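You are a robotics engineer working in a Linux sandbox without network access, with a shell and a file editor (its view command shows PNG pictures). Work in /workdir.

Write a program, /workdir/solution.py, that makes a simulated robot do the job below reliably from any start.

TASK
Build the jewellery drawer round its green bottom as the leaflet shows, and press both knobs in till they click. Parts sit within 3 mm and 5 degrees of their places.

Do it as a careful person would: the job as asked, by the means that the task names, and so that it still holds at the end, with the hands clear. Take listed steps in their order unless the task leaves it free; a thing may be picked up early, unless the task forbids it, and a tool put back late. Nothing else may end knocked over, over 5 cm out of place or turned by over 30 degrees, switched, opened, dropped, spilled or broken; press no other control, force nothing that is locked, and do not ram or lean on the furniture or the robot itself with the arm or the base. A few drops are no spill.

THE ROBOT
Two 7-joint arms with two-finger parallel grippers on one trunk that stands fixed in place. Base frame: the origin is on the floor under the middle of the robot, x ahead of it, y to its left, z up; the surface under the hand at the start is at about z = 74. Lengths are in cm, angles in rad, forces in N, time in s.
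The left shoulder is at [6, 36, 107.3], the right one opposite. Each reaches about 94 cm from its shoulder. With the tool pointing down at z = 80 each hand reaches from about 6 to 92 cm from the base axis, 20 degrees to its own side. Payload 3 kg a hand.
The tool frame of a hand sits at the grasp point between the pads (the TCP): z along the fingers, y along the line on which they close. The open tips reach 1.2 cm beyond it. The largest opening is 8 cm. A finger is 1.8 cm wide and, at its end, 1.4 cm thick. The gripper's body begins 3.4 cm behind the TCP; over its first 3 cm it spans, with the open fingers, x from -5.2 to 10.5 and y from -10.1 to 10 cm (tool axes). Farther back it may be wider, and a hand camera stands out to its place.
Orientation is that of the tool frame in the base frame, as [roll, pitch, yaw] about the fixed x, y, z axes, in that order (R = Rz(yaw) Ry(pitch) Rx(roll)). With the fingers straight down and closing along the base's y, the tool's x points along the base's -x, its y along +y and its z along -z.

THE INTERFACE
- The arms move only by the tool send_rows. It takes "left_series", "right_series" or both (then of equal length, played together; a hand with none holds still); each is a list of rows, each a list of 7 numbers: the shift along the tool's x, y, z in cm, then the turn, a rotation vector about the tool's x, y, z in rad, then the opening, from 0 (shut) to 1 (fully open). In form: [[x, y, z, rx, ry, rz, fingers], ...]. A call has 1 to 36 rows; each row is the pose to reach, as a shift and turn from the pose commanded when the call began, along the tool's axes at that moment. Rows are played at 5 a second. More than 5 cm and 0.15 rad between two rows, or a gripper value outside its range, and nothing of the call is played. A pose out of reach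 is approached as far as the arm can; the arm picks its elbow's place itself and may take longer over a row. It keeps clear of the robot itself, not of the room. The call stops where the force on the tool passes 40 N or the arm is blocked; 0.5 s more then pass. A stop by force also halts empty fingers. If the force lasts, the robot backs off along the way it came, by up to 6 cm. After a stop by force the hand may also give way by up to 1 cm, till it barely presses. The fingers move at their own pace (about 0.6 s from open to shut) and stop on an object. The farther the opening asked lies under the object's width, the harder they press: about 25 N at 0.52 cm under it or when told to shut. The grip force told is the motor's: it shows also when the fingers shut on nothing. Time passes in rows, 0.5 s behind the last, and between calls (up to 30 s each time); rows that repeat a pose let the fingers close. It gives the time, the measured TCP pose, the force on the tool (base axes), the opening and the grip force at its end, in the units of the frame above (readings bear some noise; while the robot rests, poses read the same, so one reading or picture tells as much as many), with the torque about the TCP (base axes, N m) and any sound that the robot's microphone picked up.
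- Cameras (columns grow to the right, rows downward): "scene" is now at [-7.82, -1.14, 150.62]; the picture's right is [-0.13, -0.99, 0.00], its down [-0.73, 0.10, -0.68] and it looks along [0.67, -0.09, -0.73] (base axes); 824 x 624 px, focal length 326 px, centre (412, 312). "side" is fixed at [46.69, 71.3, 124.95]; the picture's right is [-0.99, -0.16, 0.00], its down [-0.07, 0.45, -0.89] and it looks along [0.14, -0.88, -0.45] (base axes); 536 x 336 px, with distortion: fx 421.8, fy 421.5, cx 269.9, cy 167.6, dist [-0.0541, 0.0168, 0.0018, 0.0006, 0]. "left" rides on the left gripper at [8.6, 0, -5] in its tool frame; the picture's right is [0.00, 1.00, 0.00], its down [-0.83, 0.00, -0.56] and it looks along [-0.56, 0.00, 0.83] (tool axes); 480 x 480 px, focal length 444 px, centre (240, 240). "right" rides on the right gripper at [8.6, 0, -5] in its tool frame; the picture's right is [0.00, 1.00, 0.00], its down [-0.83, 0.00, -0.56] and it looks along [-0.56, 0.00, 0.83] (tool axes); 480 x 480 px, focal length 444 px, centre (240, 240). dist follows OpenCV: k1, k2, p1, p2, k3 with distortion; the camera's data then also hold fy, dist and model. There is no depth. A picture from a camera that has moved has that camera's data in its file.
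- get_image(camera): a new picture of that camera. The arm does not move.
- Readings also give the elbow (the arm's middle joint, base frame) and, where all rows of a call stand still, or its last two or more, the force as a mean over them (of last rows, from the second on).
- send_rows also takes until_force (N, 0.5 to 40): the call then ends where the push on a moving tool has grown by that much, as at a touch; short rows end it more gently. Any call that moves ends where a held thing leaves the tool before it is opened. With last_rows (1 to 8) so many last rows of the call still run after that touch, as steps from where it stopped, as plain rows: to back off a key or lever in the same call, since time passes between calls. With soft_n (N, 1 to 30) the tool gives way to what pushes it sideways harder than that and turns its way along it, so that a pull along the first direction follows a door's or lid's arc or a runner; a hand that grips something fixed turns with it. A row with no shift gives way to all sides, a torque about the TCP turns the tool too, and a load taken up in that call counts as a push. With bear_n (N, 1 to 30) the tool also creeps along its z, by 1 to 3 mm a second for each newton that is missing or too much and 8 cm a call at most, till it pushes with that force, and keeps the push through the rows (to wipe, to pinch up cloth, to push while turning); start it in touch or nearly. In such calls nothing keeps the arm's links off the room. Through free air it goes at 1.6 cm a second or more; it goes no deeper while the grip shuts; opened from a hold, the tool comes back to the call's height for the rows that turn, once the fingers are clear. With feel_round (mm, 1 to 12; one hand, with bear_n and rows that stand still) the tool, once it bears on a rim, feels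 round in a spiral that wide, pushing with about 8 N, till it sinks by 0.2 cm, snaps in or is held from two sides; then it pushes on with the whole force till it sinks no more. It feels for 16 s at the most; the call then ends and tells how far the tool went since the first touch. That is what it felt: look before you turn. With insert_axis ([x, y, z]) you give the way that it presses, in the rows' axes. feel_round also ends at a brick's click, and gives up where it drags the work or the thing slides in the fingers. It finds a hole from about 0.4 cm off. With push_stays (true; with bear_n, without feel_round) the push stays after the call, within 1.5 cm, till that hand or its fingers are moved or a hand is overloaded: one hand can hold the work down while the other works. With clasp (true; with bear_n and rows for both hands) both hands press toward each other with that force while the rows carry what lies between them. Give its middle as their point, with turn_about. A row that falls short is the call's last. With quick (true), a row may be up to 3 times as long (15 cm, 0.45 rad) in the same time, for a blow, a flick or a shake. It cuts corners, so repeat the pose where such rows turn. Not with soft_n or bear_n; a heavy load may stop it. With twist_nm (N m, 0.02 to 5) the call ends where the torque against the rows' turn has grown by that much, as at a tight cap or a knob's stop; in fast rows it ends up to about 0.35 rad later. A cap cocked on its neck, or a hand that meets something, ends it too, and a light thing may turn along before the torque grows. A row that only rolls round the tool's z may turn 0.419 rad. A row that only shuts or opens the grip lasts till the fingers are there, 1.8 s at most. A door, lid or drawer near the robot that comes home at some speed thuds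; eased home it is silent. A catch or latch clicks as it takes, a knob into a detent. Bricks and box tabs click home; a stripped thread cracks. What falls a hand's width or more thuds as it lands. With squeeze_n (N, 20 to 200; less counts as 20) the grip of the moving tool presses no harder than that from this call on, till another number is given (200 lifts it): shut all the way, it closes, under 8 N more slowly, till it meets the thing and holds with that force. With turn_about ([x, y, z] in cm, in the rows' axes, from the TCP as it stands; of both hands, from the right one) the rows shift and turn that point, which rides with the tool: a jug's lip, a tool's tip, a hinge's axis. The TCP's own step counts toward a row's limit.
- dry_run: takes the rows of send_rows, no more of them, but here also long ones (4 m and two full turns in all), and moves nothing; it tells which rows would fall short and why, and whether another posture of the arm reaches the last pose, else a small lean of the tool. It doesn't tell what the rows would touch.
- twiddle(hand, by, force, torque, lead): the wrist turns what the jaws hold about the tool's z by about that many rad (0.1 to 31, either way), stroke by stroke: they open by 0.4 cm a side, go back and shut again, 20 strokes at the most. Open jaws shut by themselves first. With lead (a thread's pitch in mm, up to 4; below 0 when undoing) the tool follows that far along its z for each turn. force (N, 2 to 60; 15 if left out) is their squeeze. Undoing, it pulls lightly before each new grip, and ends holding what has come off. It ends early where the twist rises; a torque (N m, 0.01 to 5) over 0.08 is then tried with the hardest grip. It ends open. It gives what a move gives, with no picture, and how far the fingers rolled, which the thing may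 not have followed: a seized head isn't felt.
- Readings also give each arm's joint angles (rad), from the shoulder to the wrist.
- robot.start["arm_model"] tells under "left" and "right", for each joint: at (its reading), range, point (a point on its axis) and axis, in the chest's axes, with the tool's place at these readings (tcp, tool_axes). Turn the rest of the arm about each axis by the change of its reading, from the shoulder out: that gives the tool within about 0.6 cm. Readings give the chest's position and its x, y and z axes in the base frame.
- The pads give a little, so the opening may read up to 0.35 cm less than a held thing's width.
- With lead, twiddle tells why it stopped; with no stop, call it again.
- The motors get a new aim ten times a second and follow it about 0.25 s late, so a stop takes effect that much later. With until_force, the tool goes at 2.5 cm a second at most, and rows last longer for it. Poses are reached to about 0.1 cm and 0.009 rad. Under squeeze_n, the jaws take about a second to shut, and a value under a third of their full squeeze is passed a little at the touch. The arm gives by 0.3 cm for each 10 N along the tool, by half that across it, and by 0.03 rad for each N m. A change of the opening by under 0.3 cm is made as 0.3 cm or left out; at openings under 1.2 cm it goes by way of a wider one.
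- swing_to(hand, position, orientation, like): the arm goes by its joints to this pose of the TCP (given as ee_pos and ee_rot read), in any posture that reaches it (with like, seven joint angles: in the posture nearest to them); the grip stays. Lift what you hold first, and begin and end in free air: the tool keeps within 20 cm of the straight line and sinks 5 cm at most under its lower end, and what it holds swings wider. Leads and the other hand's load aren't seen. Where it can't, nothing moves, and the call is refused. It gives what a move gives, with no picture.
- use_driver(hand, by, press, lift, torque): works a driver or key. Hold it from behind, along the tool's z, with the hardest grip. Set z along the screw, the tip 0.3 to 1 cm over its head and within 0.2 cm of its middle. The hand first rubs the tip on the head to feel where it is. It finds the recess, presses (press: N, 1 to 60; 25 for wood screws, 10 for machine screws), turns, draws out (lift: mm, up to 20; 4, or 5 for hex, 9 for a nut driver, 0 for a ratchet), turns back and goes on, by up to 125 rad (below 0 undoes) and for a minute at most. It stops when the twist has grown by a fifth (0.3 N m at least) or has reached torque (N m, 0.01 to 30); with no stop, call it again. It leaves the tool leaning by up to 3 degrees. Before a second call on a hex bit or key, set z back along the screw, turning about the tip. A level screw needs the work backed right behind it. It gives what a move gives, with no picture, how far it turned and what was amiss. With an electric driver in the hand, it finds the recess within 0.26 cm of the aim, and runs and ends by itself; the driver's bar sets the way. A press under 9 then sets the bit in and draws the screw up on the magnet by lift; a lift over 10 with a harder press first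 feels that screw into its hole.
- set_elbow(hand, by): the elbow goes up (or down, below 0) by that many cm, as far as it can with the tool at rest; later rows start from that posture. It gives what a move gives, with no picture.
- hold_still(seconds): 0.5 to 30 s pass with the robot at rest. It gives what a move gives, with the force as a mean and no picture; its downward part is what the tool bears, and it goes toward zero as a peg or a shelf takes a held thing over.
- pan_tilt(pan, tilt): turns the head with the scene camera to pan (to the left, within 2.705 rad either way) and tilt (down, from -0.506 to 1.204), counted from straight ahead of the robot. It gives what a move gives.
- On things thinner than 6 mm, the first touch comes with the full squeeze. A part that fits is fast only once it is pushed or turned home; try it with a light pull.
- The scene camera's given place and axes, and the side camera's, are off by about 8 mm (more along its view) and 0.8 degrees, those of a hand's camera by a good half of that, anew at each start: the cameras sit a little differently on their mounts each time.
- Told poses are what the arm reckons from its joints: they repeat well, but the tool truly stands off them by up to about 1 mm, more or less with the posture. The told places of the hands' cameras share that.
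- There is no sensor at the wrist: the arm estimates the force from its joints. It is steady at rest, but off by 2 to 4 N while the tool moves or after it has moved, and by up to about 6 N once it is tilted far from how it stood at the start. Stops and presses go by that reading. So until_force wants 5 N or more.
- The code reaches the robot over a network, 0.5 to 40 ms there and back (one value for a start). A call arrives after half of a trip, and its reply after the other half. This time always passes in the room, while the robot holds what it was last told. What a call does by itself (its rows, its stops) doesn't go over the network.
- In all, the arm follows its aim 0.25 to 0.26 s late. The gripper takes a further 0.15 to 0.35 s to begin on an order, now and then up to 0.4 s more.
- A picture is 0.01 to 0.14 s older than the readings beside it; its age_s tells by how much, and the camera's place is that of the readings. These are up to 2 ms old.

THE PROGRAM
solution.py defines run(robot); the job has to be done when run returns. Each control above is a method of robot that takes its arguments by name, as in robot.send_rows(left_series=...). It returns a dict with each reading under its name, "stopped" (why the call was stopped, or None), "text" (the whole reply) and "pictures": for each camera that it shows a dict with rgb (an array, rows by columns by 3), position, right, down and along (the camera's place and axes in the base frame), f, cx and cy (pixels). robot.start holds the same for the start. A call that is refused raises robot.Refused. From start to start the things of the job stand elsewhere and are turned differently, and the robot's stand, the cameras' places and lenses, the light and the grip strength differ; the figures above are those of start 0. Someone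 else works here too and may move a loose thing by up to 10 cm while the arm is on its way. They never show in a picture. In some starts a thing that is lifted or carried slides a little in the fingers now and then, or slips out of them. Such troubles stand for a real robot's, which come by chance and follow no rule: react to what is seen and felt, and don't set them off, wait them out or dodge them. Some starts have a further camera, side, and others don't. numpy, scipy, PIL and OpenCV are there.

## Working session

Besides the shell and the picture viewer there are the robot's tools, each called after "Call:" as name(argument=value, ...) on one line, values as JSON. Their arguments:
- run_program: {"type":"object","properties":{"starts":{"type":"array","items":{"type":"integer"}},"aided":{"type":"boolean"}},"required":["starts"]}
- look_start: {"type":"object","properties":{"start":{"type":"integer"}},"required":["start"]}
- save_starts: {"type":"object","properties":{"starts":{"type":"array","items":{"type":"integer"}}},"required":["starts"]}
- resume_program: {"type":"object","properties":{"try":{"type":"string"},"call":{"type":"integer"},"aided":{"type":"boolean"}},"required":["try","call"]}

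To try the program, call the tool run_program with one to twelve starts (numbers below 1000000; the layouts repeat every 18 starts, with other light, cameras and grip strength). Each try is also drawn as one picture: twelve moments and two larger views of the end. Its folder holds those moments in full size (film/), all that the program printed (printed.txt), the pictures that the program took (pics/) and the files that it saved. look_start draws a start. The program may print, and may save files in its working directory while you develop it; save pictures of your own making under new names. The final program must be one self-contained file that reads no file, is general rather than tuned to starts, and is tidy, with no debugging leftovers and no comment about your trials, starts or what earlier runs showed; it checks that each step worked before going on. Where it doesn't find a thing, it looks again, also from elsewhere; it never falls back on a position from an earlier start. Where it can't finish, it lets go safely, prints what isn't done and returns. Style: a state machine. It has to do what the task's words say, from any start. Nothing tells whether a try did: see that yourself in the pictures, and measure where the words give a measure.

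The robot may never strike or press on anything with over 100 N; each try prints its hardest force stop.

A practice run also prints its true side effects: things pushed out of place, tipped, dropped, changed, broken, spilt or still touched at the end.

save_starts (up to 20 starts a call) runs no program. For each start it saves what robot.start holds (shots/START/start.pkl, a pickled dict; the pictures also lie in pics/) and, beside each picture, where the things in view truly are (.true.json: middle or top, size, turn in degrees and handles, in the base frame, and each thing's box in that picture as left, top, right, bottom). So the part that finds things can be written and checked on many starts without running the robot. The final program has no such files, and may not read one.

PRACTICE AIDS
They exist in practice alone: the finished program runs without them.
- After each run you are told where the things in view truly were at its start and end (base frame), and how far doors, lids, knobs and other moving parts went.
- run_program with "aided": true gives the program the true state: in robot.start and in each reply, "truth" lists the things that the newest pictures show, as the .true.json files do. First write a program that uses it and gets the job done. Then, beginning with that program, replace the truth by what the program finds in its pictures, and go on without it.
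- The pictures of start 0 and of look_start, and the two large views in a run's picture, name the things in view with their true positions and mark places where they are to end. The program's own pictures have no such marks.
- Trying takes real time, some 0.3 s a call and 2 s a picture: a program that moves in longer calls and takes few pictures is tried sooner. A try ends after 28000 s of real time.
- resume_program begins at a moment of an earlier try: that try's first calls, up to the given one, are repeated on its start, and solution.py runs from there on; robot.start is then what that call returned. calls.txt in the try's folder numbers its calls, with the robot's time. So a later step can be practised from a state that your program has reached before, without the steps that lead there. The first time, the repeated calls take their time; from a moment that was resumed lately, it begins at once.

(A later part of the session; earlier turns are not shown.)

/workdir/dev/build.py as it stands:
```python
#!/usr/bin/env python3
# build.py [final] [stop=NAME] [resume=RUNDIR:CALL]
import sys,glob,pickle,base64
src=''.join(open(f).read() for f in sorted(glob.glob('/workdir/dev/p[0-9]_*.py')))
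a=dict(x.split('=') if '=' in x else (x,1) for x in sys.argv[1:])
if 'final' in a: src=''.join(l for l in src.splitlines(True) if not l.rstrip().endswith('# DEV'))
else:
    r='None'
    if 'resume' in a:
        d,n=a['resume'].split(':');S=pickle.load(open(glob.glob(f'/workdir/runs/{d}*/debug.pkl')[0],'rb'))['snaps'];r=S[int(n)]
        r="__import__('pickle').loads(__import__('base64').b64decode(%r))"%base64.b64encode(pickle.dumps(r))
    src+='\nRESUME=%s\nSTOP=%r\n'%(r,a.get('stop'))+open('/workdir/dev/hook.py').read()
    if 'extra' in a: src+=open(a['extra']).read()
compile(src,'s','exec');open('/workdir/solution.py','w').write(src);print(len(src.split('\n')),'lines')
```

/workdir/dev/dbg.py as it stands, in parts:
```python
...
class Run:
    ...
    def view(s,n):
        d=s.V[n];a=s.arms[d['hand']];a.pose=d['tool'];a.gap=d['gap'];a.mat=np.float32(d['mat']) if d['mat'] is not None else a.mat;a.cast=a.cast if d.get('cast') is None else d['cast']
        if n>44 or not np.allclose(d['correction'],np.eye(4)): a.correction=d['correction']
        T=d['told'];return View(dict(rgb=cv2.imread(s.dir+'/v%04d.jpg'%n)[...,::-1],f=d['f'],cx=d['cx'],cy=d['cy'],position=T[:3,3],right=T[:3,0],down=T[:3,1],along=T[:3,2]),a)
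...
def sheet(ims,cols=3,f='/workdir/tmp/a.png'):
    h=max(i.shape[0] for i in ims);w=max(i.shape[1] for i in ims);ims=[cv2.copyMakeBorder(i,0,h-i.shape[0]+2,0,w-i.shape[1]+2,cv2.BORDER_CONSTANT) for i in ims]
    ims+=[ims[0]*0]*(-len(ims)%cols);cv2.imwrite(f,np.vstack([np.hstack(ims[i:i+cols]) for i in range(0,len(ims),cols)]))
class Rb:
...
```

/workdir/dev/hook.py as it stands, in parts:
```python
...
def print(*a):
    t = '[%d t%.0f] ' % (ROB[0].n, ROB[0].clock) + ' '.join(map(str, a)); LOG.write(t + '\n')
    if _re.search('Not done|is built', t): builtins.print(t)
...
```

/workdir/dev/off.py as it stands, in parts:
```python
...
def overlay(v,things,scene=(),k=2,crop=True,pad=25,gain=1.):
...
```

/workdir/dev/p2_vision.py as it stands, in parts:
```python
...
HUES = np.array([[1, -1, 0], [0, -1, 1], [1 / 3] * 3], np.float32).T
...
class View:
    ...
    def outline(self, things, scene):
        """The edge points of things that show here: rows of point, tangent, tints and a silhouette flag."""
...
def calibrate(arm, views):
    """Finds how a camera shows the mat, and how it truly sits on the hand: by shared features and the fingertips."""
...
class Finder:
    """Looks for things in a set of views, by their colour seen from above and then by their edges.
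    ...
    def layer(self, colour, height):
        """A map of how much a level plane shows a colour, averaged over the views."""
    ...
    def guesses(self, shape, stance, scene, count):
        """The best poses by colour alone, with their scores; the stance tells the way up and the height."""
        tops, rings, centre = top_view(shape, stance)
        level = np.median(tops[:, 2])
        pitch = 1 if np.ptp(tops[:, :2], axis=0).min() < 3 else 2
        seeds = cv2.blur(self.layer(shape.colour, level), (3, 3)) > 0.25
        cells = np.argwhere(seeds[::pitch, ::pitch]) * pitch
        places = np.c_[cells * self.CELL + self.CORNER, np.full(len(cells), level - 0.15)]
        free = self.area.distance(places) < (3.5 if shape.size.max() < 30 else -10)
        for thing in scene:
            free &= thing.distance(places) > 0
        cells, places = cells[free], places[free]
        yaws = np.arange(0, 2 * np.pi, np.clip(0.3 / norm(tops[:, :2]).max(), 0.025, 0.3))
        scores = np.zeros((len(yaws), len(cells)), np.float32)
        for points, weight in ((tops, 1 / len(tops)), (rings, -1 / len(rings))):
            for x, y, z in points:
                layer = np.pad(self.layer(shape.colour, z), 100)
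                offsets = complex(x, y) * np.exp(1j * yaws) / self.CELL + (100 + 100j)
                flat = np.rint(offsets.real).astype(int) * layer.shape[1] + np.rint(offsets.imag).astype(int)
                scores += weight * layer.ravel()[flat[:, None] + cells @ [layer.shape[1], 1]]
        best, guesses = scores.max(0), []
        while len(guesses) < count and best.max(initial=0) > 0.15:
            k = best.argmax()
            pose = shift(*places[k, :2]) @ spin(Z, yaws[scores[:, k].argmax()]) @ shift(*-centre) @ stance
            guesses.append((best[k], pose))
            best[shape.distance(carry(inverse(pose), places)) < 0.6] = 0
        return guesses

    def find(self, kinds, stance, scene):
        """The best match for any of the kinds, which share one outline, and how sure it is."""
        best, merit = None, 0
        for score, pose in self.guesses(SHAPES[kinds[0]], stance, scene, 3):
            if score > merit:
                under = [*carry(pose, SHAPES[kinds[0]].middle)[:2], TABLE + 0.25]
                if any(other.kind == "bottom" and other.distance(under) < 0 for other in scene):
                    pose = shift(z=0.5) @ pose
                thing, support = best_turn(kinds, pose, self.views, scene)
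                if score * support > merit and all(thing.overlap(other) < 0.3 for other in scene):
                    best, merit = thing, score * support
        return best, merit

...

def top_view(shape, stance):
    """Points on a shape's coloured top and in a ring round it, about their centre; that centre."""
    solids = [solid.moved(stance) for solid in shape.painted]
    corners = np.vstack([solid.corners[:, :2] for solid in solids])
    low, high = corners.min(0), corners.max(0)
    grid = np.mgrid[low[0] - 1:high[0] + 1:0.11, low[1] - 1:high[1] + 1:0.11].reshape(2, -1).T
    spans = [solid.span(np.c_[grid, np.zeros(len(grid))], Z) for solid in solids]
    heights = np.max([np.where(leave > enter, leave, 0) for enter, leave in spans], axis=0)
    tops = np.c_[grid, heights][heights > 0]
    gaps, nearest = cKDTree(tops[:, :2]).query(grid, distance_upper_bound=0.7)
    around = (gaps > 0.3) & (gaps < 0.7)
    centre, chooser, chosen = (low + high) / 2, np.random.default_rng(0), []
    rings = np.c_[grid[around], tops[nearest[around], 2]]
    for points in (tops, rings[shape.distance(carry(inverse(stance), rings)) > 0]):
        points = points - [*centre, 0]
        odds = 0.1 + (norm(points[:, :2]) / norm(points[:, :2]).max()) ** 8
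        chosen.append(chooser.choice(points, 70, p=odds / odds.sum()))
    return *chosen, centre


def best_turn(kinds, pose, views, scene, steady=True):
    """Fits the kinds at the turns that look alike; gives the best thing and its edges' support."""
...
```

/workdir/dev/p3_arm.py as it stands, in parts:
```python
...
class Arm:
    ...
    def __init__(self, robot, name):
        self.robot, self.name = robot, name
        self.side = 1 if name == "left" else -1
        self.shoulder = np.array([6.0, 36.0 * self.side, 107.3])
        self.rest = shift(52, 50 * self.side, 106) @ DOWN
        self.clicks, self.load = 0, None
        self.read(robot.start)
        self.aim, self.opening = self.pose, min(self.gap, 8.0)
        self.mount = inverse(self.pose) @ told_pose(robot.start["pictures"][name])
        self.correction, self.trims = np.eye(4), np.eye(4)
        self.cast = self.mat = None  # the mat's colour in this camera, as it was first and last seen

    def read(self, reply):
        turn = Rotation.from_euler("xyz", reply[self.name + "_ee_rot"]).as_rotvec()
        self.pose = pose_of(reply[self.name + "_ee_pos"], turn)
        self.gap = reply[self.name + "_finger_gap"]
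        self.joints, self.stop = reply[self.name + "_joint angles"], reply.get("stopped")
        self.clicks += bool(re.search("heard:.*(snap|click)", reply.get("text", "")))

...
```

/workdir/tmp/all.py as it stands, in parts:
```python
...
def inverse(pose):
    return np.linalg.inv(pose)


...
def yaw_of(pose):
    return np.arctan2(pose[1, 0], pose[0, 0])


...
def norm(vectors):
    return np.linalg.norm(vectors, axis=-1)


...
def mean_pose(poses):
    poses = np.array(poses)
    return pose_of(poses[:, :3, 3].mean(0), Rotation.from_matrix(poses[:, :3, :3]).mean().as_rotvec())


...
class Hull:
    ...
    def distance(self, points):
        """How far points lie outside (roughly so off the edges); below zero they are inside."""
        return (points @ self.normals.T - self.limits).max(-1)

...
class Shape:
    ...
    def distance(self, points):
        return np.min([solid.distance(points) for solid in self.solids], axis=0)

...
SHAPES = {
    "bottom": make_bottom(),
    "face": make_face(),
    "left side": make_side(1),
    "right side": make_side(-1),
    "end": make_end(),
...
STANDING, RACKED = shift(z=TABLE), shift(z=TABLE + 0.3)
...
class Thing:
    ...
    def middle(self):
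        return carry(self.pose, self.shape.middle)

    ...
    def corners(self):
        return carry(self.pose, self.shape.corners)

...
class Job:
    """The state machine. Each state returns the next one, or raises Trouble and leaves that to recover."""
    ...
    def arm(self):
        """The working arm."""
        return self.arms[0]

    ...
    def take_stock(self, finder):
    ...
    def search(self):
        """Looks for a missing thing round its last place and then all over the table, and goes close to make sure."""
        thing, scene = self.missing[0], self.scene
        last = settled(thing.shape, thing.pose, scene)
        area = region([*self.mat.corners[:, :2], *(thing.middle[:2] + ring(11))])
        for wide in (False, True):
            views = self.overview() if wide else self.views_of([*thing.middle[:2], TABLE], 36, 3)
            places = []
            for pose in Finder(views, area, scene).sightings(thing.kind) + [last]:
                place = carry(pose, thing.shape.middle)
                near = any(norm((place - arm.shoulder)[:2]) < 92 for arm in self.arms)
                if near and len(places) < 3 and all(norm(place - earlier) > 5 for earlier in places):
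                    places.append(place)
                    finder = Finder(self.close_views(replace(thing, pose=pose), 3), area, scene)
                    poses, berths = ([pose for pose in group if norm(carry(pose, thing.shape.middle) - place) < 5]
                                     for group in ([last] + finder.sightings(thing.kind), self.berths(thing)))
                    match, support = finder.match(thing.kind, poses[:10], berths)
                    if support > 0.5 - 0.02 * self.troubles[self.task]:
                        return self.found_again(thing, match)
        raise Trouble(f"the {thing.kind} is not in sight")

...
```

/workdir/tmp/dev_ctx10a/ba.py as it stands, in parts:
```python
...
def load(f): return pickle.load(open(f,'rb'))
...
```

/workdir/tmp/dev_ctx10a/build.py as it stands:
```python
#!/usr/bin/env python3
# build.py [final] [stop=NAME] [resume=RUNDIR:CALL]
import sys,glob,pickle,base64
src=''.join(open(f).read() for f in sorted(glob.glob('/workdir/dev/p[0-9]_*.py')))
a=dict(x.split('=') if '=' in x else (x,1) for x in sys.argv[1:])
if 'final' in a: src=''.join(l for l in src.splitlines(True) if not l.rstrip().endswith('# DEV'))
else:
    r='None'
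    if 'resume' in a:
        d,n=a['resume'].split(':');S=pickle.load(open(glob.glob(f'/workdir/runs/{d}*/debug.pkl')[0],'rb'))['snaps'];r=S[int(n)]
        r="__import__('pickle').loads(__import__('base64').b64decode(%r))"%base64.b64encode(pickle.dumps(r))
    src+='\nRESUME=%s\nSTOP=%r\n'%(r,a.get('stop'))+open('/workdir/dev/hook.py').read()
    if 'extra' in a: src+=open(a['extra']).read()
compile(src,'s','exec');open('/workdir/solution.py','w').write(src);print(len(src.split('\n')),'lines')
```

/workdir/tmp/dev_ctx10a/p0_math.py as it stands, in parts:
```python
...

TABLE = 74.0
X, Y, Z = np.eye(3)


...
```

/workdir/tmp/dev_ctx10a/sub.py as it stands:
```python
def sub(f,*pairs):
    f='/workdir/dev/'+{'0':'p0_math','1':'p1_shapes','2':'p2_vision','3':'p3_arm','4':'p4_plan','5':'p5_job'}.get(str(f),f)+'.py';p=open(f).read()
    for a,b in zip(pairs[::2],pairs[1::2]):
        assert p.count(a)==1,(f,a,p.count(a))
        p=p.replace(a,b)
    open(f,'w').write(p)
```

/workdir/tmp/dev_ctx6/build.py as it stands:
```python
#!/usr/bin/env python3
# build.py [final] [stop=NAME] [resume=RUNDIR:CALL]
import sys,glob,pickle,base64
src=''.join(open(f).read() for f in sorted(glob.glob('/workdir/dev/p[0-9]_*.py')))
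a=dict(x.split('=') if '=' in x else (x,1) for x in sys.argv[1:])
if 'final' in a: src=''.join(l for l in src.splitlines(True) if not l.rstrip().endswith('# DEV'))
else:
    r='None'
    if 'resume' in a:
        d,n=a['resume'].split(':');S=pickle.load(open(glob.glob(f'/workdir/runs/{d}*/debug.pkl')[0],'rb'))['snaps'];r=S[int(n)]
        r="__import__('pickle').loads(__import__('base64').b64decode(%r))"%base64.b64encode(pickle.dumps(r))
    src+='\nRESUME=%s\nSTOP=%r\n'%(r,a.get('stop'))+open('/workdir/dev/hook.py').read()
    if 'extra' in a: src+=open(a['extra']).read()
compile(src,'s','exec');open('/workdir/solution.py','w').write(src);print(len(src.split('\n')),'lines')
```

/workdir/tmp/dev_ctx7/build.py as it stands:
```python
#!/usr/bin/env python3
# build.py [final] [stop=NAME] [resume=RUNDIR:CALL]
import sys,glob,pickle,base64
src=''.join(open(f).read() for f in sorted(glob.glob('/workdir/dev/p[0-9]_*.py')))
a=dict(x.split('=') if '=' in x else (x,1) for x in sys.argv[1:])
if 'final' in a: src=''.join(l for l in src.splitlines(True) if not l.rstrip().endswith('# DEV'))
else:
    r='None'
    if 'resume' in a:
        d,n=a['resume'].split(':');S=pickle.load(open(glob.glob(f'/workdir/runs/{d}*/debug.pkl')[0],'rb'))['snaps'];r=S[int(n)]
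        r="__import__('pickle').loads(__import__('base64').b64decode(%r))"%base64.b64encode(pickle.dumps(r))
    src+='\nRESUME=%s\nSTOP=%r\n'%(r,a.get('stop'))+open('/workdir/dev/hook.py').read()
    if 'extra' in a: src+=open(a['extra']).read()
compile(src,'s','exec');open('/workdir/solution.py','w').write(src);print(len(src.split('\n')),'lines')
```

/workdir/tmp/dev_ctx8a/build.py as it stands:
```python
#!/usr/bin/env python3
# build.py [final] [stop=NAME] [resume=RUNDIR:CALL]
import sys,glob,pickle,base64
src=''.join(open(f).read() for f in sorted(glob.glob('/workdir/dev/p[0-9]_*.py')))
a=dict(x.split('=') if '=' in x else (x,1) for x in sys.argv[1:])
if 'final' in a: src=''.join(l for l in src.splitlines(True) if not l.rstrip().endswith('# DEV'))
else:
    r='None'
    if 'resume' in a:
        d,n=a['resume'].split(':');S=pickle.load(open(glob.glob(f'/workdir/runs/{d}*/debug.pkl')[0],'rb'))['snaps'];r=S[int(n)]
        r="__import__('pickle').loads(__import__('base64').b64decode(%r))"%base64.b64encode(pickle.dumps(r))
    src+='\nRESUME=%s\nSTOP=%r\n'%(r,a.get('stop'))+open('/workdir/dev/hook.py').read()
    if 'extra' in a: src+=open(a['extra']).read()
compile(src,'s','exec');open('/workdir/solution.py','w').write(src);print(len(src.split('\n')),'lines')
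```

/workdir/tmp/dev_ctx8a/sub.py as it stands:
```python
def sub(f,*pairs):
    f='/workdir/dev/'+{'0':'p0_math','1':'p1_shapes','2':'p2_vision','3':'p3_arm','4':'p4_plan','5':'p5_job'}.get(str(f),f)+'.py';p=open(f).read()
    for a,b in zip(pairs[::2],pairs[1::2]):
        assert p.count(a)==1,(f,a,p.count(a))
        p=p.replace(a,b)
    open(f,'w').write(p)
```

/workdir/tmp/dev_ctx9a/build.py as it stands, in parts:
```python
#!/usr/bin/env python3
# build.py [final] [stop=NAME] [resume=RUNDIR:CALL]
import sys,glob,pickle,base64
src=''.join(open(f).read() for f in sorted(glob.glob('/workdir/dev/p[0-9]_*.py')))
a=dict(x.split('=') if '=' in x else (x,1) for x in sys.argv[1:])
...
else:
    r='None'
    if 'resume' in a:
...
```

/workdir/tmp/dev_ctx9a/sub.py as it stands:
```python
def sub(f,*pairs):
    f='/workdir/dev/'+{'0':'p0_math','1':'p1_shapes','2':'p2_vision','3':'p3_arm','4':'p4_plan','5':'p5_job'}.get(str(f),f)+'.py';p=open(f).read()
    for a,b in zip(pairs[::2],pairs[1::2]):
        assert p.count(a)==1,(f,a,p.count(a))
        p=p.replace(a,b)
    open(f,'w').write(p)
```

```bash
cd /workdir && cat > tmp/c1.py <<'E'
exec(open('/workdir/dev/dbg.py').read())
import os
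K={'lined drawer bottom':'bottom','drawer face':'face','drawer end':'end','ring roll':'roll','watch pillow':'pillow','small cover':'cover','drawer pull':'pull'}
def trial(pre,gains=None):
    R=Run(pre);r=Rb();r.start=pickle.load(open('/workdir/shots/0/start.pkl','rb'));J=Job(r);J.overviews=1
    ks=sorted(R.V)[:20];views=[R.view(n) for n in ks]
    if gains is not None:
        for v in views: v.rgb=np.uint8(np.clip(v.rgb*np.array(gains[v.arm.name=='right']),0,255))
    t0=time.time()
    for a in R.arms.values():
        a.correction=np.eye(4);own=[v for v in views if v.arm is a];a.mount=mean_pose([inverse(v.tool)@v.told for v in own]);calibrate(a,own)
    F=Finder(views);merits=[];f0=F.find
    def find(*a):
        t,m=f0(*a);merits.append((m,a[0][0]));return t,m
    F.find=find
    try: J.take_stock(F)
    except Trouble as e: print(pre,gains,'TROUBLE',e,[(round(float(m),2),k) for m,k in merits]);return
    T={}
    for n in ks:
        for t in R.V[n]['truth']: T[(t['name'],*np.round(t.get('middle',t.get('centre',[0,0]))[:2],0))]=t
    P=np.array([t.get('middle',t.get('centre'))[:2] for t in T.values() if t.get('middle',t.get('centre')) is not None])
    err=[(round(float(norm(P-t.middle[:2]).min()),2),t.kind) for t in J.loose+[J.bottom]]
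    print(pre,gains,[(a.cast@HUES).round(2) for a in R.arms.values()],'low',[(round(float(m),2),k) for m,k in sorted(merits)[:3]],'err',sorted(err)[-2:],'%.0fs'%(time.time()-t0),flush=True)
if __name__=='__main__':
    for a in sys.argv[1:]:
        p,*g=a.split(':');trial(p,[eval(x) for x in g] or None)
E
export OMP_NUM_THREADS=1 OPENBLAS_NUM_THREADS=1
(python3 tmp/c1.py 027_start96 027_start92 "027_start92:(1.4,1.05,0.85):(1.4,1.05,0.85)" "027_start98:(0.75,1,1.15):(0.75,1,1.15)" > tmp/o1.txt 2>&1 &
python3 tmp/c1.py 027_start83 "027_start83:(1.6,1.2,1.0):(1.6,1.2,1.0)" "027_start85:(1.45,1.45,1.45):(1.45,1.45,1.45)" "027_start86:(0.55,0.55,0.55):(0.5,0.6,0.7)" > tmp/o2.txt 2>&1; wait); cat tmp/o1.txt tmp/o2.txt
```

```text
027_start96 None [array([-0.26, -0.  ,  4.64], dtype=float32), array([ 0.02, -0.15,  4.92], dtype=float32)] low [(0.42, 'leaflet'), (0.43, 'stand'), (0.44, 'pull')] err [(10.38, 'knob'), (13.35, 'knob')] 27s
027_start92 None [array([-0.31,  0.06,  4.76], dtype=float32), array([-0.3 ,  0.05,  4.71], dtype=float32)] low [(0.32, 'pillow'), (0.4, 'leaflet'), (0.46, 'stand')] err [(8.36, 'knob'), (12.65, 'knob')] 25s
027_start92 [(1.4, 1.05, 0.85), (1.4, 1.05, 0.85)] [array([-0.03, -0.15,  4.83], dtype=float32), array([-0.02, -0.15,  4.78], dtype=float32)] low [(0.3, 'pillow'), (0.41, 'leaflet'), (0.43, 'right side')] err [(8.36, 'knob'), (12.66, 'knob')] 26s
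027_start98 [(0.75, 1, 1.15), (0.75, 1, 1.15)] TROUBLE a leaflet is not in sight [(0.17, 'leaflet')]
027_start83 None [array([-0.25, -0.02,  4.63], dtype=float32), array([-0.25, -0.02,  4.74], dtype=float32)] low [(0.34, 'pillow'), (0.42, 'leaflet'), (0.46, 'right side')] err [(6.32, 'knob'), (7.53, 'knob')] 26s
027_start83 [(1.6, 1.2, 1.0), (1.6, 1.2, 1.0)] TROUBLE a right side is not in sight [(0.43, 'leaflet'), (0.62, 'bottom'), (0.58, 'face'), (0.5, 'end'), (0.38, 'left side'), (0.0, 'right side')]
027_start85 [(1.45, 1.45, 1.45), (1.45, 1.45, 1.45)] [array([-0.31,  0.02,  5.09], dtype=float32), array([-0.27, -0.  ,  4.96], dtype=float32)] low [(0.39, 'leaflet'), (0.4, 'pillow'), (0.46, 'end')] err [(8.11, 'knob'), (10.95, 'knob')] 28s
027_start86 [(0.55, 0.55, 0.55), (0.5, 0.6, 0.7)] [array([-0.29,  0.04,  4.01], dtype=float32), array([-0.43,  0.2 ,  4.17], dtype=float32)] low [(0.32, 'pillow'), (0.45, 'leaflet'), (0.47, 'right side')] err [(7.59, 'knob'), (9.27, 'knob')] 25s
```

```bash
cd /workdir && sed -i "s/for t in J.loose+\[J.bottom\]\]/for t in J.loose+[J.bottom] if t.kind!='knob']/" tmp/c1.py
export OMP_NUM_THREADS=1 OPENBLAS_NUM_THREADS=1
(python3 tmp/c1.py 027_start96 027_start98 "027_start98:(0.75,1,1.15):(1,1,1)" "027_start98:(1,1,1):(0.75,1,1.15)" "027_start92:(0.75,1,1.15):(0.75,1,1.15)"  > tmp/o1.txt 2>&1 &
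python3 tmp/c1.py "027_start83:(1.6,1.2,1.0):(1,1,1)" "027_start83:(1,1,1):(1.6,1.2,1.0)" "027_start85:(1.6,1.2,1.0):(1,1,1)" "027_start87:(1.6,1.2,1.0):(1,1,1)" "027_start89:(1.6,1.2,1.0):(1,1,1)" > tmp/o2.txt 2>&1; wait); cat tmp/o1.txt tmp/o2.txt | sed 's/, dtype=float32//g; s/array//g'
```

```text
027_start96 None [([-0.26, -0.  ,  4.64]), ([ 0.02, -0.15,  4.92])] low [(0.42, 'leaflet'), (0.43, 'stand'), (0.44, 'pull')] err [(0.07, 'cover'), (0.16, 'pillow')] 28s
027_start98 None [([-0.29,  0.01,  4.66]), ([-0.29,  0.05,  4.61])] low [(0.32, 'pillow'), (0.39, 'leaflet'), (0.45, 'long divider')] err [(0.18, 'cover'), (0.19, 'roll')] 27s
027_start98 [(0.75, 1, 1.15), (1, 1, 1)] TROUBLE a leaflet is not in sight [(0.17, 'leaflet')]
027_start98 [(1, 1, 1), (0.75, 1, 1.15)] TROUBLE a leaflet is not in sight [(0.17, 'leaflet')]
027_start92 [(0.75, 1, 1.15), (0.75, 1, 1.15)] [([-0.58,  0.19,  4.71]), ([-0.58,  0.19,  4.67])] low [(0.34, 'pillow'), (0.4, 'leaflet'), (0.47, 'stand')] err [(0.11, 'cover'), (0.12, 'roll')] 26s
027_start83 [(1.6, 1.2, 1.0), (1, 1, 1)] TROUBLE a right side is not in sight [(0.42, 'leaflet'), (0.54, 'bottom'), (0.57, 'face'), (0.55, 'end'), (0.38, 'left side'), (0.0, 'right side')]
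027_start83 [(1, 1, 1), (1.6, 1.2, 1.0)] [([-0.25, -0.02,  4.63]), ([ 0.03, -0.2 ,  4.95])] low [(0.35, 'pillow'), (0.43, 'leaflet'), (0.46, 'right side')] err [(0.11, 'roll'), (0.11, 'roll')] 27s
027_start85 [(1.6, 1.2, 1.0), (1, 1, 1)] [([-0.03, -0.15,  4.94]), ([-0.26, -0.  ,  4.61])] low [(0.34, 'right side'), (0.39, 'pillow'), (0.41, 'leaflet')] err [(0.16, 'roll'), (0.16, 'roll')] 27s
027_start87 [(1.6, 1.2, 1.0), (1, 1, 1)] [([ 0.02, -0.19,  4.9 ]), ([-0.32,  0.01,  4.45])] low [(0.35, 'short divider'), (0.36, 'right side'), (0.36, 'short divider')] err [(0.17, 'pull'), (0.24, 'pillow')] 28s
027_start89 [(1.6, 1.2, 1.0), (1, 1, 1)] [([-0.04, -0.14,  4.9 ]), ([-0.25, -0.02,  4.57])] low [(0.35, 'pillow'), (0.37, 'leaflet'), (0.41, 'right side')] err [(0.09, 'short divider'), (0.1, 'short divider')] 24s
```

```bash
cd /workdir && cat > tmp/c2.py <<'E'
exec(open('/workdir/dev/dbg.py').read())
ims=[]
for pre,gains,col,h in (('027_start98',((.75,1,1.15),(1,1,1)),'white',74.1),('027_start98',((1,1,1),(1,1,1)),'white',74.1),('027_start83',((1.6,1.2,1),(1,1,1)),'wood',79),('027_start83',((1,1,1),(1,1,1)),'wood',79)):
    R=Run(pre);ks=sorted(R.V)[:20];views=[R.view(n) for n in ks]
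    for v in views: v.rgb=np.uint8(np.clip(v.rgb*np.array(gains[v.arm.name=='right']),0,255))
    for a in R.arms.values():
        a.correction=np.eye(4);own=[v for v in views if v.arm is a];a.mount=mean_pose([inverse(v.tool)@v.told for v in own]);calibrate(a,own)
    F=Finder(views);L=F.layer(col,h);im=cv2.cvtColor(np.uint8(255*L[::-1,::-1].clip(0,1)),cv2.COLOR_GRAY2BGR)
    cv2.polylines(im,[cv2.convexHull(np.int32(np.c_[543-(F.area.corners[:,1]+68)*4,367-(F.area.corners[:,0]-20)*4]))],True,(0,255,0),1)
    ims.append(im)
    if col=='white':
        for sc,p in F.guesses(SHAPES['leaflet'],STANDING,[],3):
            t,su=best_turn(['leaflet'],p,views,[]);print(pre,gains,sc,p[:3,3],yaw_of(p),su,t.middle)
sheet(ims,2)
E
export OMP_NUM_THREADS=1 OPENBLAS_NUM_THREADS=1; python3 tmp/c2.py
```

```text
027_start98 ((0.75, 1, 1.15), (1, 1, 1)) 0.58572066 [95.035 -1.873 74.   ] -1.3831853071795863 0.2843962555164128 [109.06   -1.335  87.2  ]
027_start98 ((0.75, 1, 1.15), (1, 1, 1)) 0.55938005 [94.045 -1.422 74.   ] -1.3581853071795857 0.25086876884997505 [108.132  -0.269  87.2  ]
027_start98 ((0.75, 1, 1.15), (1, 1, 1)) 0.5374796 [92.097 -2.115 74.   ] -1.2581853071795863 0.21161283125622896 [105.508   0.054  87.2  ]
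027_start98 ((1, 1, 1), (1, 1, 1)) 0.587721 [95.035 -1.873 74.   ] -1.3831853071795863 0.2867416430650871 [109.05   -1.333  87.2  ]
027_start98 ((1, 1, 1), (1, 1, 1)) 0.562631 [94.545 -1.922 74.   ] -1.3581853071795857 0.2821042971377633 [108.97   -1.261  87.2  ]
027_start98 ((1, 1, 1), (1, 1, 1)) 0.53912055 [87.001 -3.575 74.   ] -1.5331853071795865 0.7156857550762147 [100.324  -2.471  87.2  ]
```

View /workdir/tmp/a.png

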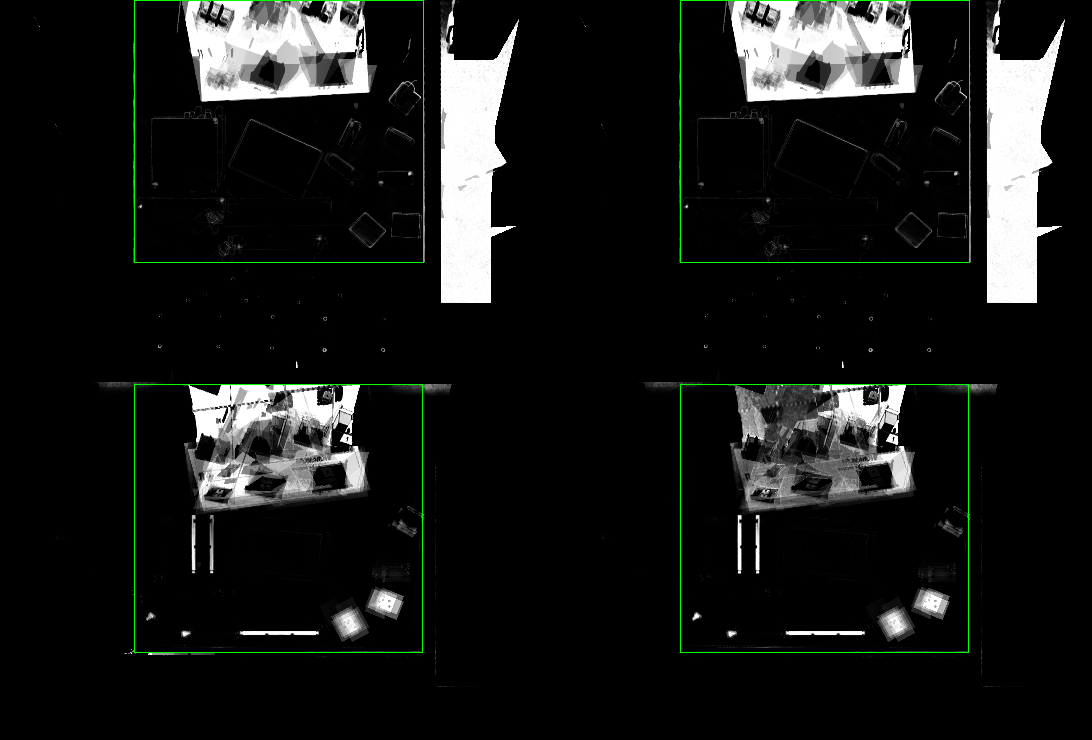

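```bash
cd /workdir && grep -n '"leaflet"' dev/p1_shapes.py; grep -n "def make_leaflet" -A14 dev/p1_shapes.py; cat > tmp/c3.py <<'E'
exec(open('/workdir/dev/dbg.py').read())
import os
ds=[d for d in sorted(glob.glob('/workdir/runs/02[67]_*')) if os.path.exists(d+'/debug.pkl')]
for d in ds[int(sys.argv[1])::2]:
    pre=os.path.basename(d)
    R=Run(pre);ks=sorted(R.V)[:20];views=[R.view(n) for n in ks]
    for a in R.arms.values():
        a.correction=np.eye(4);own=[v for v in views if v.arm is a];a.mount=mean_pose([inverse(v.tool)@v.told for v in own]);calibrate(a,own)
    F=Finder(views);o=[]
    for sc,p in F.guesses(SHAPES['leaflet'],STANDING,[],6):
        t,su=best_turn(['leaflet'],p,views,[]);o.append(f"{sc:.2f}/{su:.2f}@{p[0,3]:.0f}")
    print(pre,*o,flush=True)
E
export OMP_NUM_THREADS=1 OPENBLAS_NUM_THREADS=1; python3 tmp/c3.py 0 > tmp/o1.txt & python3 tmp/c3.py 1 > tmp/o2.txt; wait; cat tmp/o1.txt tmp/o2.txt | sort
```

```text
284:    "leaflet": make_leaflet(),
221:def make_leaflet():
222-    def prism(*section):
223-        return Hull([(x, y, z) for x in (-21.2, 21.2) for y, z in section])
224-    return Shape([prism((0, 0), (15.2, 26.4), (26, 0))], colour="white",
225-                 painted=[prism((0, 0), (4, 7), (4, 0))])
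226-
227-
228-def make_pull():
229-    outline = [(side * x, y) for side in (-1, 1) for x, y in ((0.6, -1), (0.8, -0.6), (0.3, 0.5))]
230-    tail = facing(dovetail(0.6, 0.84, 0.5, low=0, high=4.2), 0, 0.5, 0)
231-    return Shape([loft((outline, 0), (outline, 4.2)), tail])
232-
233-
234-def make_fingers(gap, tip=0.65):
235-    """The fingers in the tool frame, two solids each; tip is half the width of their ends."""
026_start69 0.66/0.69@81 0.60/0.68@80 0.55/0.64@80 0.52/0.34@79 0.46/0.23@79 0.43/0.15@78
026_start71 0.55/0.69@80 0.51/0.74@80 0.47/0.73@79 0.46/0.20@82 0.45/0.73@79 0.42/0.13@97
026_start72 0.63/0.79@86 0.60/0.78@86 0.54/0.79@85 0.49/0.60@85 0.45/0.30@84 0.41/0.19@84
026_start73 0.54/0.72@79 0.50/0.72@79 0.45/0.71@78 0.41/0.51@78 0.37/0.25@77 0.35/0.16@94
026_start74 0.54/0.70@92 0.54/0.68@91 0.50/0.46@91 0.47/0.32@90 0.46/0.23@90 0.44/0.21@89
026_start75 0.61/0.75@82 0.55/0.75@82 0.50/0.76@81 0.47/0.38@81 0.42/0.27@80 0.39/0.20@80
026_start76 0.60/0.61@76 0.55/0.59@75 0.49/0.58@75 0.47/0.54@74 0.46/0.22@90 0.43/0.27@74
026_start77 0.60/0.70@74 0.55/0.68@73 0.47/0.68@73 0.44/0.18@88 0.43/0.43@72 0.40/0.17@88
026_start78 0.62/0.64@87 0.62/0.63@86 0.58/0.64@86 0.51/0.47@85 0.48/0.33@85 0.43/0.22@84
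026_start79 0.54/0.68@75 0.47/0.63@75 0.41/0.66@74 0.41/0.12@93 0.40/0.32@74 0.39/0.19@73
026_start80 0.54/0.24@95 0.52/0.23@92 0.51/0.71@87 0.47/0.70@86 0.45/0.47@86 0.44/0.28@85
026_start81 0.57/0.58@71 0.49/0.71@70 0.41/0.30@69 0.36/0.20@86 0.34/0.20@69 0.29/0.16@69
027_start82 0.58/0.73@82 0.52/0.73@82 0.48/0.73@81 0.44/0.73@81 0.43/0.40@80 0.40/0.26@80
027_start83 0.59/0.71@82 0.59/0.71@81 0.56/0.71@81 0.51/0.71@80 0.45/0.45@80 0.43/0.17@83
027_start84 0.62/0.70@81 0.58/0.70@81 0.52/0.71@80 0.48/0.54@80 0.44/0.22@79 0.39/0.15@79
027_start85 0.62/0.64@76 0.55/0.68@75 0.51/0.70@75 0.44/0.70@74 0.43/0.12@93 0.41/0.13@91
027_start86 0.62/0.74@76 0.55/0.70@75 0.51/0.64@75 0.47/0.54@74 0.42/0.29@77 0.39/0.20@90
027_start87 0.66/0.75@81 0.61/0.79@81 0.61/0.79@80 0.57/0.79@80 0.51/0.35@79 0.48/0.25@79
027_start88 0.58/0.70@78 0.52/0.70@77 0.45/0.70@77 0.44/0.19@90 0.40/0.33@76 0.39/0.20@76
027_start89 0.55/0.66@80 0.55/0.70@80 0.51/0.69@79 0.47/0.69@79 0.45/0.33@78 0.41/0.20@81
027_start90 0.64/0.75@86 0.60/0.75@86 0.54/0.75@85 0.50/0.57@85 0.47/0.29@84 0.43/0.20@84
027_start92 0.55/0.73@91 0.52/0.50@91 0.48/0.28@90 0.45/0.21@89 0.42/0.19@89 0.41/0.20@88
027_start96 0.58/0.72@87 0.58/0.68@86 0.53/0.73@86 0.50/0.69@85 0.47/0.35@85 0.44/0.27@84
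027_start98 0.59/0.29@95 0.56/0.28@95 0.54/0.72@87 0.53/0.72@87 0.48/0.65@86 0.45/0.53@86
```

```bash
cd /workdir && sed -i 's/self.guesses(SHAPES\[kinds\[0\]\], stance, scene, 3)/self.guesses(SHAPES[kinds[0]], stance, scene, 8)/' dev/p2_vision.py
export OMP_NUM_THREADS=1 OPENBLAS_NUM_THREADS=1
(python3 tmp/c1.py "027_start98:(0.75,1,1.15):(1,1,1)" "027_start83:(1.6,1.2,1.0):(1,1,1)" "027_start83:(1.6,1.2,1.0):(1.6,1.2,1.0)" 026_start69 026_start71 026_start72 026_start73 026_start74 026_start75 026_start76 026_start77 > tmp/o1.txt 2>&1 &
python3 tmp/c1.py 026_start78 026_start79 026_start80 026_start81 027_start82 027_start84 027_start85 027_start86 027_start88 027_start92 027_start96 > tmp/o2.txt 2>&1; wait); cat tmp/o1.txt tmp/o2.txt | sed 's/, dtype=float32//g; s/array//g; s/\[(\[.*\])\] low/low/'
```

```text
027_start98 [(0.75, 1, 1.15), (1, 1, 1)] low [(0.32, 'pillow'), (0.39, 'leaflet'), (0.46, 'long divider')] err [(0.18, 'cover'), (0.2, 'roll')] 27s
027_start83 [(1.6, 1.2, 1.0), (1, 1, 1)] low [(0.28, 'right side'), (0.34, 'pillow'), (0.35, 'pull')] err [(0.1, 'roll'), (0.11, 'roll')] 29s
027_start83 [(1.6, 1.2, 1.0), (1.6, 1.2, 1.0)] TROUBLE a pull is not in sight [(0.43, 'leaflet'), (0.62, 'bottom'), (0.58, 'face'), (0.5, 'end'), (0.38, 'left side'), (0.28, 'right side'), (0.47, 'long divider'), (0.5, 'short divider'), (0.47, 'short divider'), (0.35, 'pillow'), (0.6, 'roll'), (0.58, 'roll'), (0.52, 'roll'), (0.62, 'cover'), (0.5, 'cover'), (0.47, 'stand'), (0.44, 'pull'), (0.2, 'pull')]
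026_start69 None low [(0.39, 'pillow'), (0.43, 'long divider'), (0.43, 'right side')] err [(0.19, 'cover'), (0.41, 'pillow')] 29s
026_start71 None low [(0.34, 'pillow'), (0.38, 'leaflet'), (0.42, 'pull')] err [(0.08, 'roll'), (0.1, 'pull')] 26s
026_start72 None low [(0.27, 'pillow'), (0.46, 'right side'), (0.46, 'stand')] err [(0.09, 'roll'), (0.15, 'pillow')] 26s
026_start73 None low [(0.35, 'pillow'), (0.38, 'leaflet'), (0.43, 'roll')] err [(0.07, 'pull'), (0.08, 'pillow')] 28s
026_start74 None low [(0.33, 'pillow'), (0.38, 'leaflet'), (0.48, 'long divider')] err [(0.13, 'cover'), (0.13, 'roll')] 25s
026_start75 None low [(0.4, 'pillow'), (0.46, 'leaflet'), (0.47, 'left side')] err [(0.14, 'roll'), (39.75, 'pull')] 32s
026_start76 None low [(0.33, 'pillow'), (0.37, 'leaflet'), (0.48, 'stand')] err [(0.14, 'cover'), (0.16, 'roll')] 28s
026_start77 None low [(0.34, 'pillow'), (0.42, 'leaflet'), (0.49, 'end')] err [(0.06, 'short divider'), (0.08, 'pillow')] 36s
026_start78 None low [(0.4, 'leaflet'), (0.42, 'pull'), (0.45, 'pillow')] err [(0.18, 'cover'), (0.37, 'pillow')] 28s
026_start79 None low [(0.33, 'pillow'), (0.37, 'leaflet'), (0.49, 'pull')] err [(0.1, 'roll'), (0.11, 'cover')] 29s
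026_start80 None low [(0.36, 'leaflet'), (0.38, 'pillow'), (0.5, 'stand')] err [(0.11, 'roll'), (0.17, 'pillow')] 27s
026_start81 None low [(0.34, 'pillow'), (0.35, 'leaflet'), (0.41, 'stand')] err [(0.07, 'cover'), (0.08, 'cover')] 28s
027_start82 None low [(0.33, 'pillow'), (0.42, 'leaflet'), (0.46, 'bottom')] err [(0.1, 'short divider'), (0.15, 'roll')] 34s
027_start84 None low [(0.35, 'pillow'), (0.42, 'long divider'), (0.43, 'leaflet')] err [(0.1, 'bottom'), (0.1, 'pull')] 27s
027_start85 None low [(0.39, 'pillow'), (0.4, 'leaflet'), (0.47, 'right side')] err [(0.16, 'roll'), (0.16, 'roll')] 31s
027_start86 None low [(0.33, 'pillow'), (0.46, 'leaflet'), (0.46, 'right side')] err [(0.07, 'cover'), (0.07, 'roll')] 28s
027_start88 None low [(0.36, 'pillow'), (0.41, 'leaflet'), (0.47, 'left side')] err [(0.06, 'pull'), (0.06, 'roll')] 30s
027_start92 None low [(0.32, 'pillow'), (0.4, 'leaflet'), (0.46, 'stand')] err [(0.11, 'cover'), (0.12, 'roll')] 26s
027_start96 None low [(0.42, 'leaflet'), (0.43, 'stand'), (0.44, 'pull')] err [(0.07, 'cover'), (0.16, 'pillow')] 30s
```

```bash
cd /workdir && cat > tmp/c4.py <<'E'
exec(open('/workdir/dev/dbg.py').read())
pre='026_start75'
R=Run(pre);r=Rb();r.start=pickle.load(open('/workdir/shots/0/start.pkl','rb'));J=Job(r);J.overviews=1
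ks=sorted(R.V)[:20];views=[R.view(n) for n in ks]
for a in R.arms.values():
    a.correction=np.eye(4);own=[v for v in views if v.arm is a];a.mount=mean_pose([inverse(v.tool)@v.told for v in own]);calibrate(a,own)
F=Finder(views);b0=best_turn
def best_turn(kinds,pose,*a):
    t,s=b0(kinds,pose,*a)
    if kinds[0]=='pull': print('pull',t.middle,round(s,2))
    return t,s
g0=F.guesses
def g(shape,*a):
    o=g0(shape,*a)
    if shape is SHAPES['pull']: print([(round(float(s),2),p[:2,3].round(1)) for s,p in o])
    return o
F.guesses=g
J.take_stock(F);print(F.area.corners[:,:2])
print([(k,p[:3,3]) for k,p,_,_ in R.S[min(R.S)]['loose'] if k=='pull'])
P=[t for t in J.loose if t.kind=='pull']
ims=[]
for t in P:
    ims+=[overlay(v,[t],crop=240,pad=40) for v in views if len(v.outline([t],[]))>20][:4]
sheet(ims,4)
E
export OMP_NUM_THREADS=1 OPENBLAS_NUM_THREADS=1; python3 tmp/c4.py
```

```text
[(0.81, array([50. , 11.2])), (0.78, array([108. ,  13.2])), (0.76, array([51.2, 16. ])), (0.66, array([ 43.8, -38.8])), (0.63, array([108. ,  10.5])), (0.59, array([108. ,   2.8])), (0.58, array([106.2,  13.2])), (0.57, array([ 44.5, -34.5]))]
pull [50.04  11.264 76.1  ] 0.69
pull [108.017  12.988  76.1  ] 0.9
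pull [51.175 16.099 76.1  ] 0.62
[(0.81, array([50. , 11.2])), (0.76, array([51.2, 16. ])), (0.66, array([ 43.8, -38.8])), (0.64, array([108.2,  13.5])), (0.63, array([108. ,  10.5])), (0.6, array([106.8,  13.2])), (0.59, array([108. ,   2.8])), (0.57, array([ 44.5, -34.5]))]
pull [50.04  11.264 76.1  ] 0.69
pull [51.175 16.099 76.1  ] 0.62
pull [ 43.56  -39.024  76.1  ] 0.16
pull [108.204  13.371  76.1  ] 0.89
pull [108.   10.5  76.1] 0.0
pull [106.762  12.916  76.1  ] 0.98
pull [108.     2.75  76.1 ] 0.0
pull [ 44.543 -34.118  76.1  ] 0.27
[[ 41.25  29.25]
 [ 41.25 -43.25]
 [108.25 -43.25]
 [108.25  29.25]
 [ 41.25  29.25]
 [ 41.25 -43.25]
 [108.25 -43.25]
 [108.25  29.25]]
[('pull', array([50.039, 11.262, 74.   ])), ('pull', array([51.177, 16.099, 74.   ]))]
```

View /workdir/tmp/a.png

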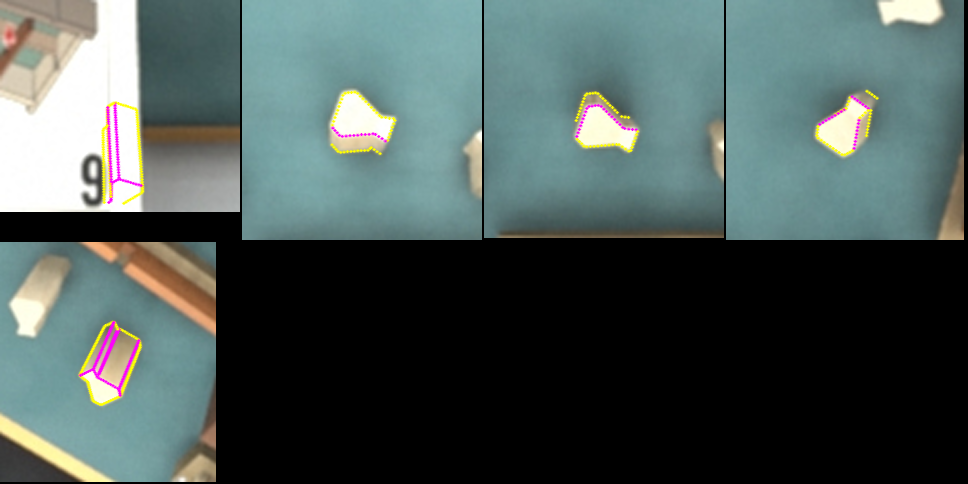

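```bash
cd /workdir && sed -n 18,40p dev/p0_math.py; cat > tmp/e.py <<'E'
import sys; sys.path.insert(0,'/workdir/dev')
from sub import sub
sub(0,'TABLE = 74.0\n','TABLE = 74.0\nSHOULDER = np.array([6.0, 36.0, 107.3])  # the left one\n')
sub(3,'np.array([6.0, 36.0 * self.side, 107.3])','SHOULDER * [1, self.side, 1]')
sub(2,'''        free = self.area.distance(places) < (3.5 if shape.size.max() < 30 else -10)
''','''        outside = self.area.distance(places)
        free = outside < -10 if shape is SHAPES["leaflet"] else (outside < 3.5) & within_reach(places)
''',
'''def top_view(shape, stance):''','''def within_reach(points):
    """Whether points lie near enough to one of the shoulders for a part to be there."""
    return norm(abs(points[..., :2]) - SHOULDER[:2]) < 92


def top_view(shape, stance):''')
sub(5,'''                near = any(norm((place - arm.shoulder)[:2]) < 92 for arm in self.arms)
                if near and len''','''                if within_reach(place) and len''')
E
python3 tmp/e.py
export OMP_NUM_THREADS=1 OPENBLAS_NUM_THREADS=1
(python3 tmp/c1.py 026_start75 025_start56 025_start58 025_start59 025_start61 025_start63 025_start64 025_start65 025_start66 025_start67 025_start68 025_start70 "026_start75:(1.4,1.05,.85):(1,1,1)" > tmp/o1.txt 2>&1 &
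python3 tmp/c1.py 027_start87 027_start89 027_start90 023_start49 023_start50 023_start51 023_start52 023_start53 023_start54 023_start55 023_start57 023_start60 023_start62 > tmp/o2.txt 2>&1; wait); cat tmp/o1.txt tmp/o2.txt | sed 's/, dtype=float32//g; s/array//g; s/\[(\[.*\])\] low/low/'
```

```text
import numpy as np
from scipy import ndimage
from scipy.linalg import eigvalsh
from scipy.optimize import least_squares, linprog
from scipy.spatial import ConvexHull, cKDTree
from scipy.spatial.transform import Rotation

TABLE = 74.0
X, Y, Z = np.eye(3)


class Trouble(Exception):
    """A step did not work out; the text says what was seen or felt."""


class Lost(Trouble):
    """A thing is no longer where it is taken to be."""

    def __init__(self, thing, what):
        super().__init__(f"the {thing.kind} {what}")
        self.thing = thing


026_start75 None low [(0.4, 'pillow'), (0.46, 'leaflet'), (0.47, 'left side')] err [(0.12, 'bottom'), (0.14, 'roll')] 30s
025_start56 None low [(0.38, 'pillow'), (0.41, 'leaflet'), (0.47, 'long divider')] err [(0.07, 'pillow'), (0.07, 'roll')] 23s
025_start58 None low [(0.35, 'pillow'), (0.43, 'leaflet'), (0.52, 'roll')] err [(0.11, 'cover'), (0.13, 'pillow')] 23s
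025_start59 None low [(0.37, 'pillow'), (0.44, 'leaflet'), (0.49, 'right side')] err [(0.08, 'roll'), (0.09, 'pillow')] 27s
025_start61 None low [(0.31, 'pillow'), (0.4, 'leaflet'), (0.42, 'right side')] err [(0.14, 'right side'), (0.15, 'short divider')] 29s
025_start63 None low [(0.33, 'pillow'), (0.42, 'leaflet'), (0.44, 'stand')] err [(0.1, 'roll'), (0.1, 'roll')] 31s
025_start64 None low [(0.32, 'pillow'), (0.39, 'leaflet'), (0.43, 'right side')] err [(0.12, 'short divider'), (0.13, 'short divider')] 25s
025_start65 None low [(0.34, 'pillow'), (0.48, 'long divider'), (0.49, 'right side')] err [(0.13, 'pillow'), (0.14, 'roll')] 25s
025_start66 None low [(0.35, 'pillow'), (0.42, 'leaflet'), (0.47, 'stand')] err [(0.09, 'pull'), (0.09, 'short divider')] 24s
025_start67 None low [(0.36, 'pillow'), (0.38, 'leaflet'), (0.5, 'end')] err [(0.1, 'short divider'), (0.11, 'cover')] 29s
025_start68 None low [(0.34, 'pillow'), (0.38, 'end'), (0.4, 'leaflet')] err [(0.13, 'roll'), (0.13, 'roll')] 28s
025_start70 None low [(0.36, 'pillow'), (0.41, 'right side'), (0.41, 'leaflet')] err [(0.09, 'roll'), (0.1, 'cover')] 29s
026_start75 [(1.4, 1.05, 0.85), (1, 1, 1)] low [(0.35, 'short divider'), (0.37, 'short divider'), (0.39, 'long divider')] err [(0.11, 'face'), (0.14, 'roll')] 35s
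027_start87 None low [(0.39, 'pillow'), (0.47, 'long divider'), (0.48, 'right side')] err [(0.17, 'pull'), (0.24, 'pillow')] 26s
027_start89 None low [(0.35, 'pillow'), (0.38, 'leaflet'), (0.48, 'stand')] err [(0.09, 'short divider'), (0.1, 'short divider')] 23s
027_start90 None low [(0.27, 'pillow'), (0.46, 'stand'), (0.47, 'right side')] err [(0.11, 'pull'), (0.14, 'roll')] 27s
023_start49 None low [(0.33, 'leaflet'), (0.37, 'pillow'), (0.41, 'pull')] err [(0.09, 'roll'), (0.1, 'cover')] 29s
023_start50 None low [(0.35, 'pillow'), (0.41, 'leaflet'), (0.47, 'right side')] err [(0.1, 'roll'), (0.13, 'roll')] 26s
023_start51 None low [(0.38, 'pillow'), (0.47, 'stand'), (0.47, 'roll')] err [(0.14, 'roll'), (0.15, 'pillow')] 26s
023_start52 None low [(0.35, 'pillow'), (0.39, 'leaflet'), (0.45, 'pull')] err [(0.12, 'short divider'), (0.13, 'short divider')] 28s
023_start53 None low [(0.36, 'pillow'), (0.41, 'leaflet'), (0.47, 'pull')] err [(0.08, 'pull'), (0.12, 'pull')] 24s
023_start54 None low [(0.26, 'pillow'), (0.38, 'leaflet'), (0.47, 'roll')] err [(0.12, 'roll'), (0.33, 'pillow')] 24s
023_start55 None low [(0.37, 'pillow'), (0.42, 'leaflet'), (0.44, 'roll')] err [(0.1, 'bottom'), (0.1, 'roll')] 23s
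023_start57 None low [(0.39, 'pillow'), (0.46, 'pull'), (0.46, 'leaflet')] err [(0.1, 'cover'), (0.1, 'cover')] 29s
023_start60 None low [(0.45, 'long divider'), (0.45, 'leaflet'), (0.45, 'right side')] err [(0.11, 'cover'), (0.24, 'pillow')] 25s
023_start62 None low [(0.37, 'pillow'), (0.39, 'leaflet'), (0.47, 'long divider')] err [(0.12, 'pillow'), (0.12, 'roll')] 26s
```

```bash
cd /workdir && export OMP_NUM_THREADS=1 OPENBLAS_NUM_THREADS=1 && grep -n "within_reach\|SHOULDER" dev/p*.py && python3 dev/build.py && awk 'length>120' dev/p[0-9]*.py | grep -v "# DEV"; python3 -m pyflakes solution.py 2>/dev/null | head; timeout 500 python3 tmp/t9.py 0 19 2>&1 | tail -8 | cut -c1-220; df -h /workdir | tail -1
```

```text
dev/p0_math.py:26:SHOULDER = np.array([6.0, 36.0, 107.3])  # the left one
dev/p2_vision.py:381:        free = outside < -10 if shape is SHAPES["leaflet"] else (outside < 3.5) & within_reach(places)
dev/p2_vision.py:449:def within_reach(points):
dev/p2_vision.py:451:    return norm(abs(points[..., :2]) - SHOULDER[:2]) < 92
dev/p3_arm.py:69:        self.shoulder = SHOULDER * [1, self.side, 1]
dev/p5_job.py:223:                if within_reach(place) and len(places) < 3 and all(norm(place - earlier) > 5 for earlier in places):
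2627 lines
0 5s SITE [-7. 11.] -21->-88 (4) Lface Lleft s Rright Rend Rlong d Lshort Lshort Rroll Rroll Rroll R*pillow47s Rpillow Rcover26 Rcover R+knob49 Rknob R+knob29 Rknob Rpull Lpull
19 6s R*cover SITE [-2. -4.] -92->-90 (1) Rface Lleft s Lright Lend Llong d Lshort Lshort Lroll Rroll Rroll Rpillow Rcover Rcover R+knob23 Rknob R*knob14 R+knob37 Rknob Lpull L*pull Lpull
/dev/vda        252G  7.3G   74G   9% /
```

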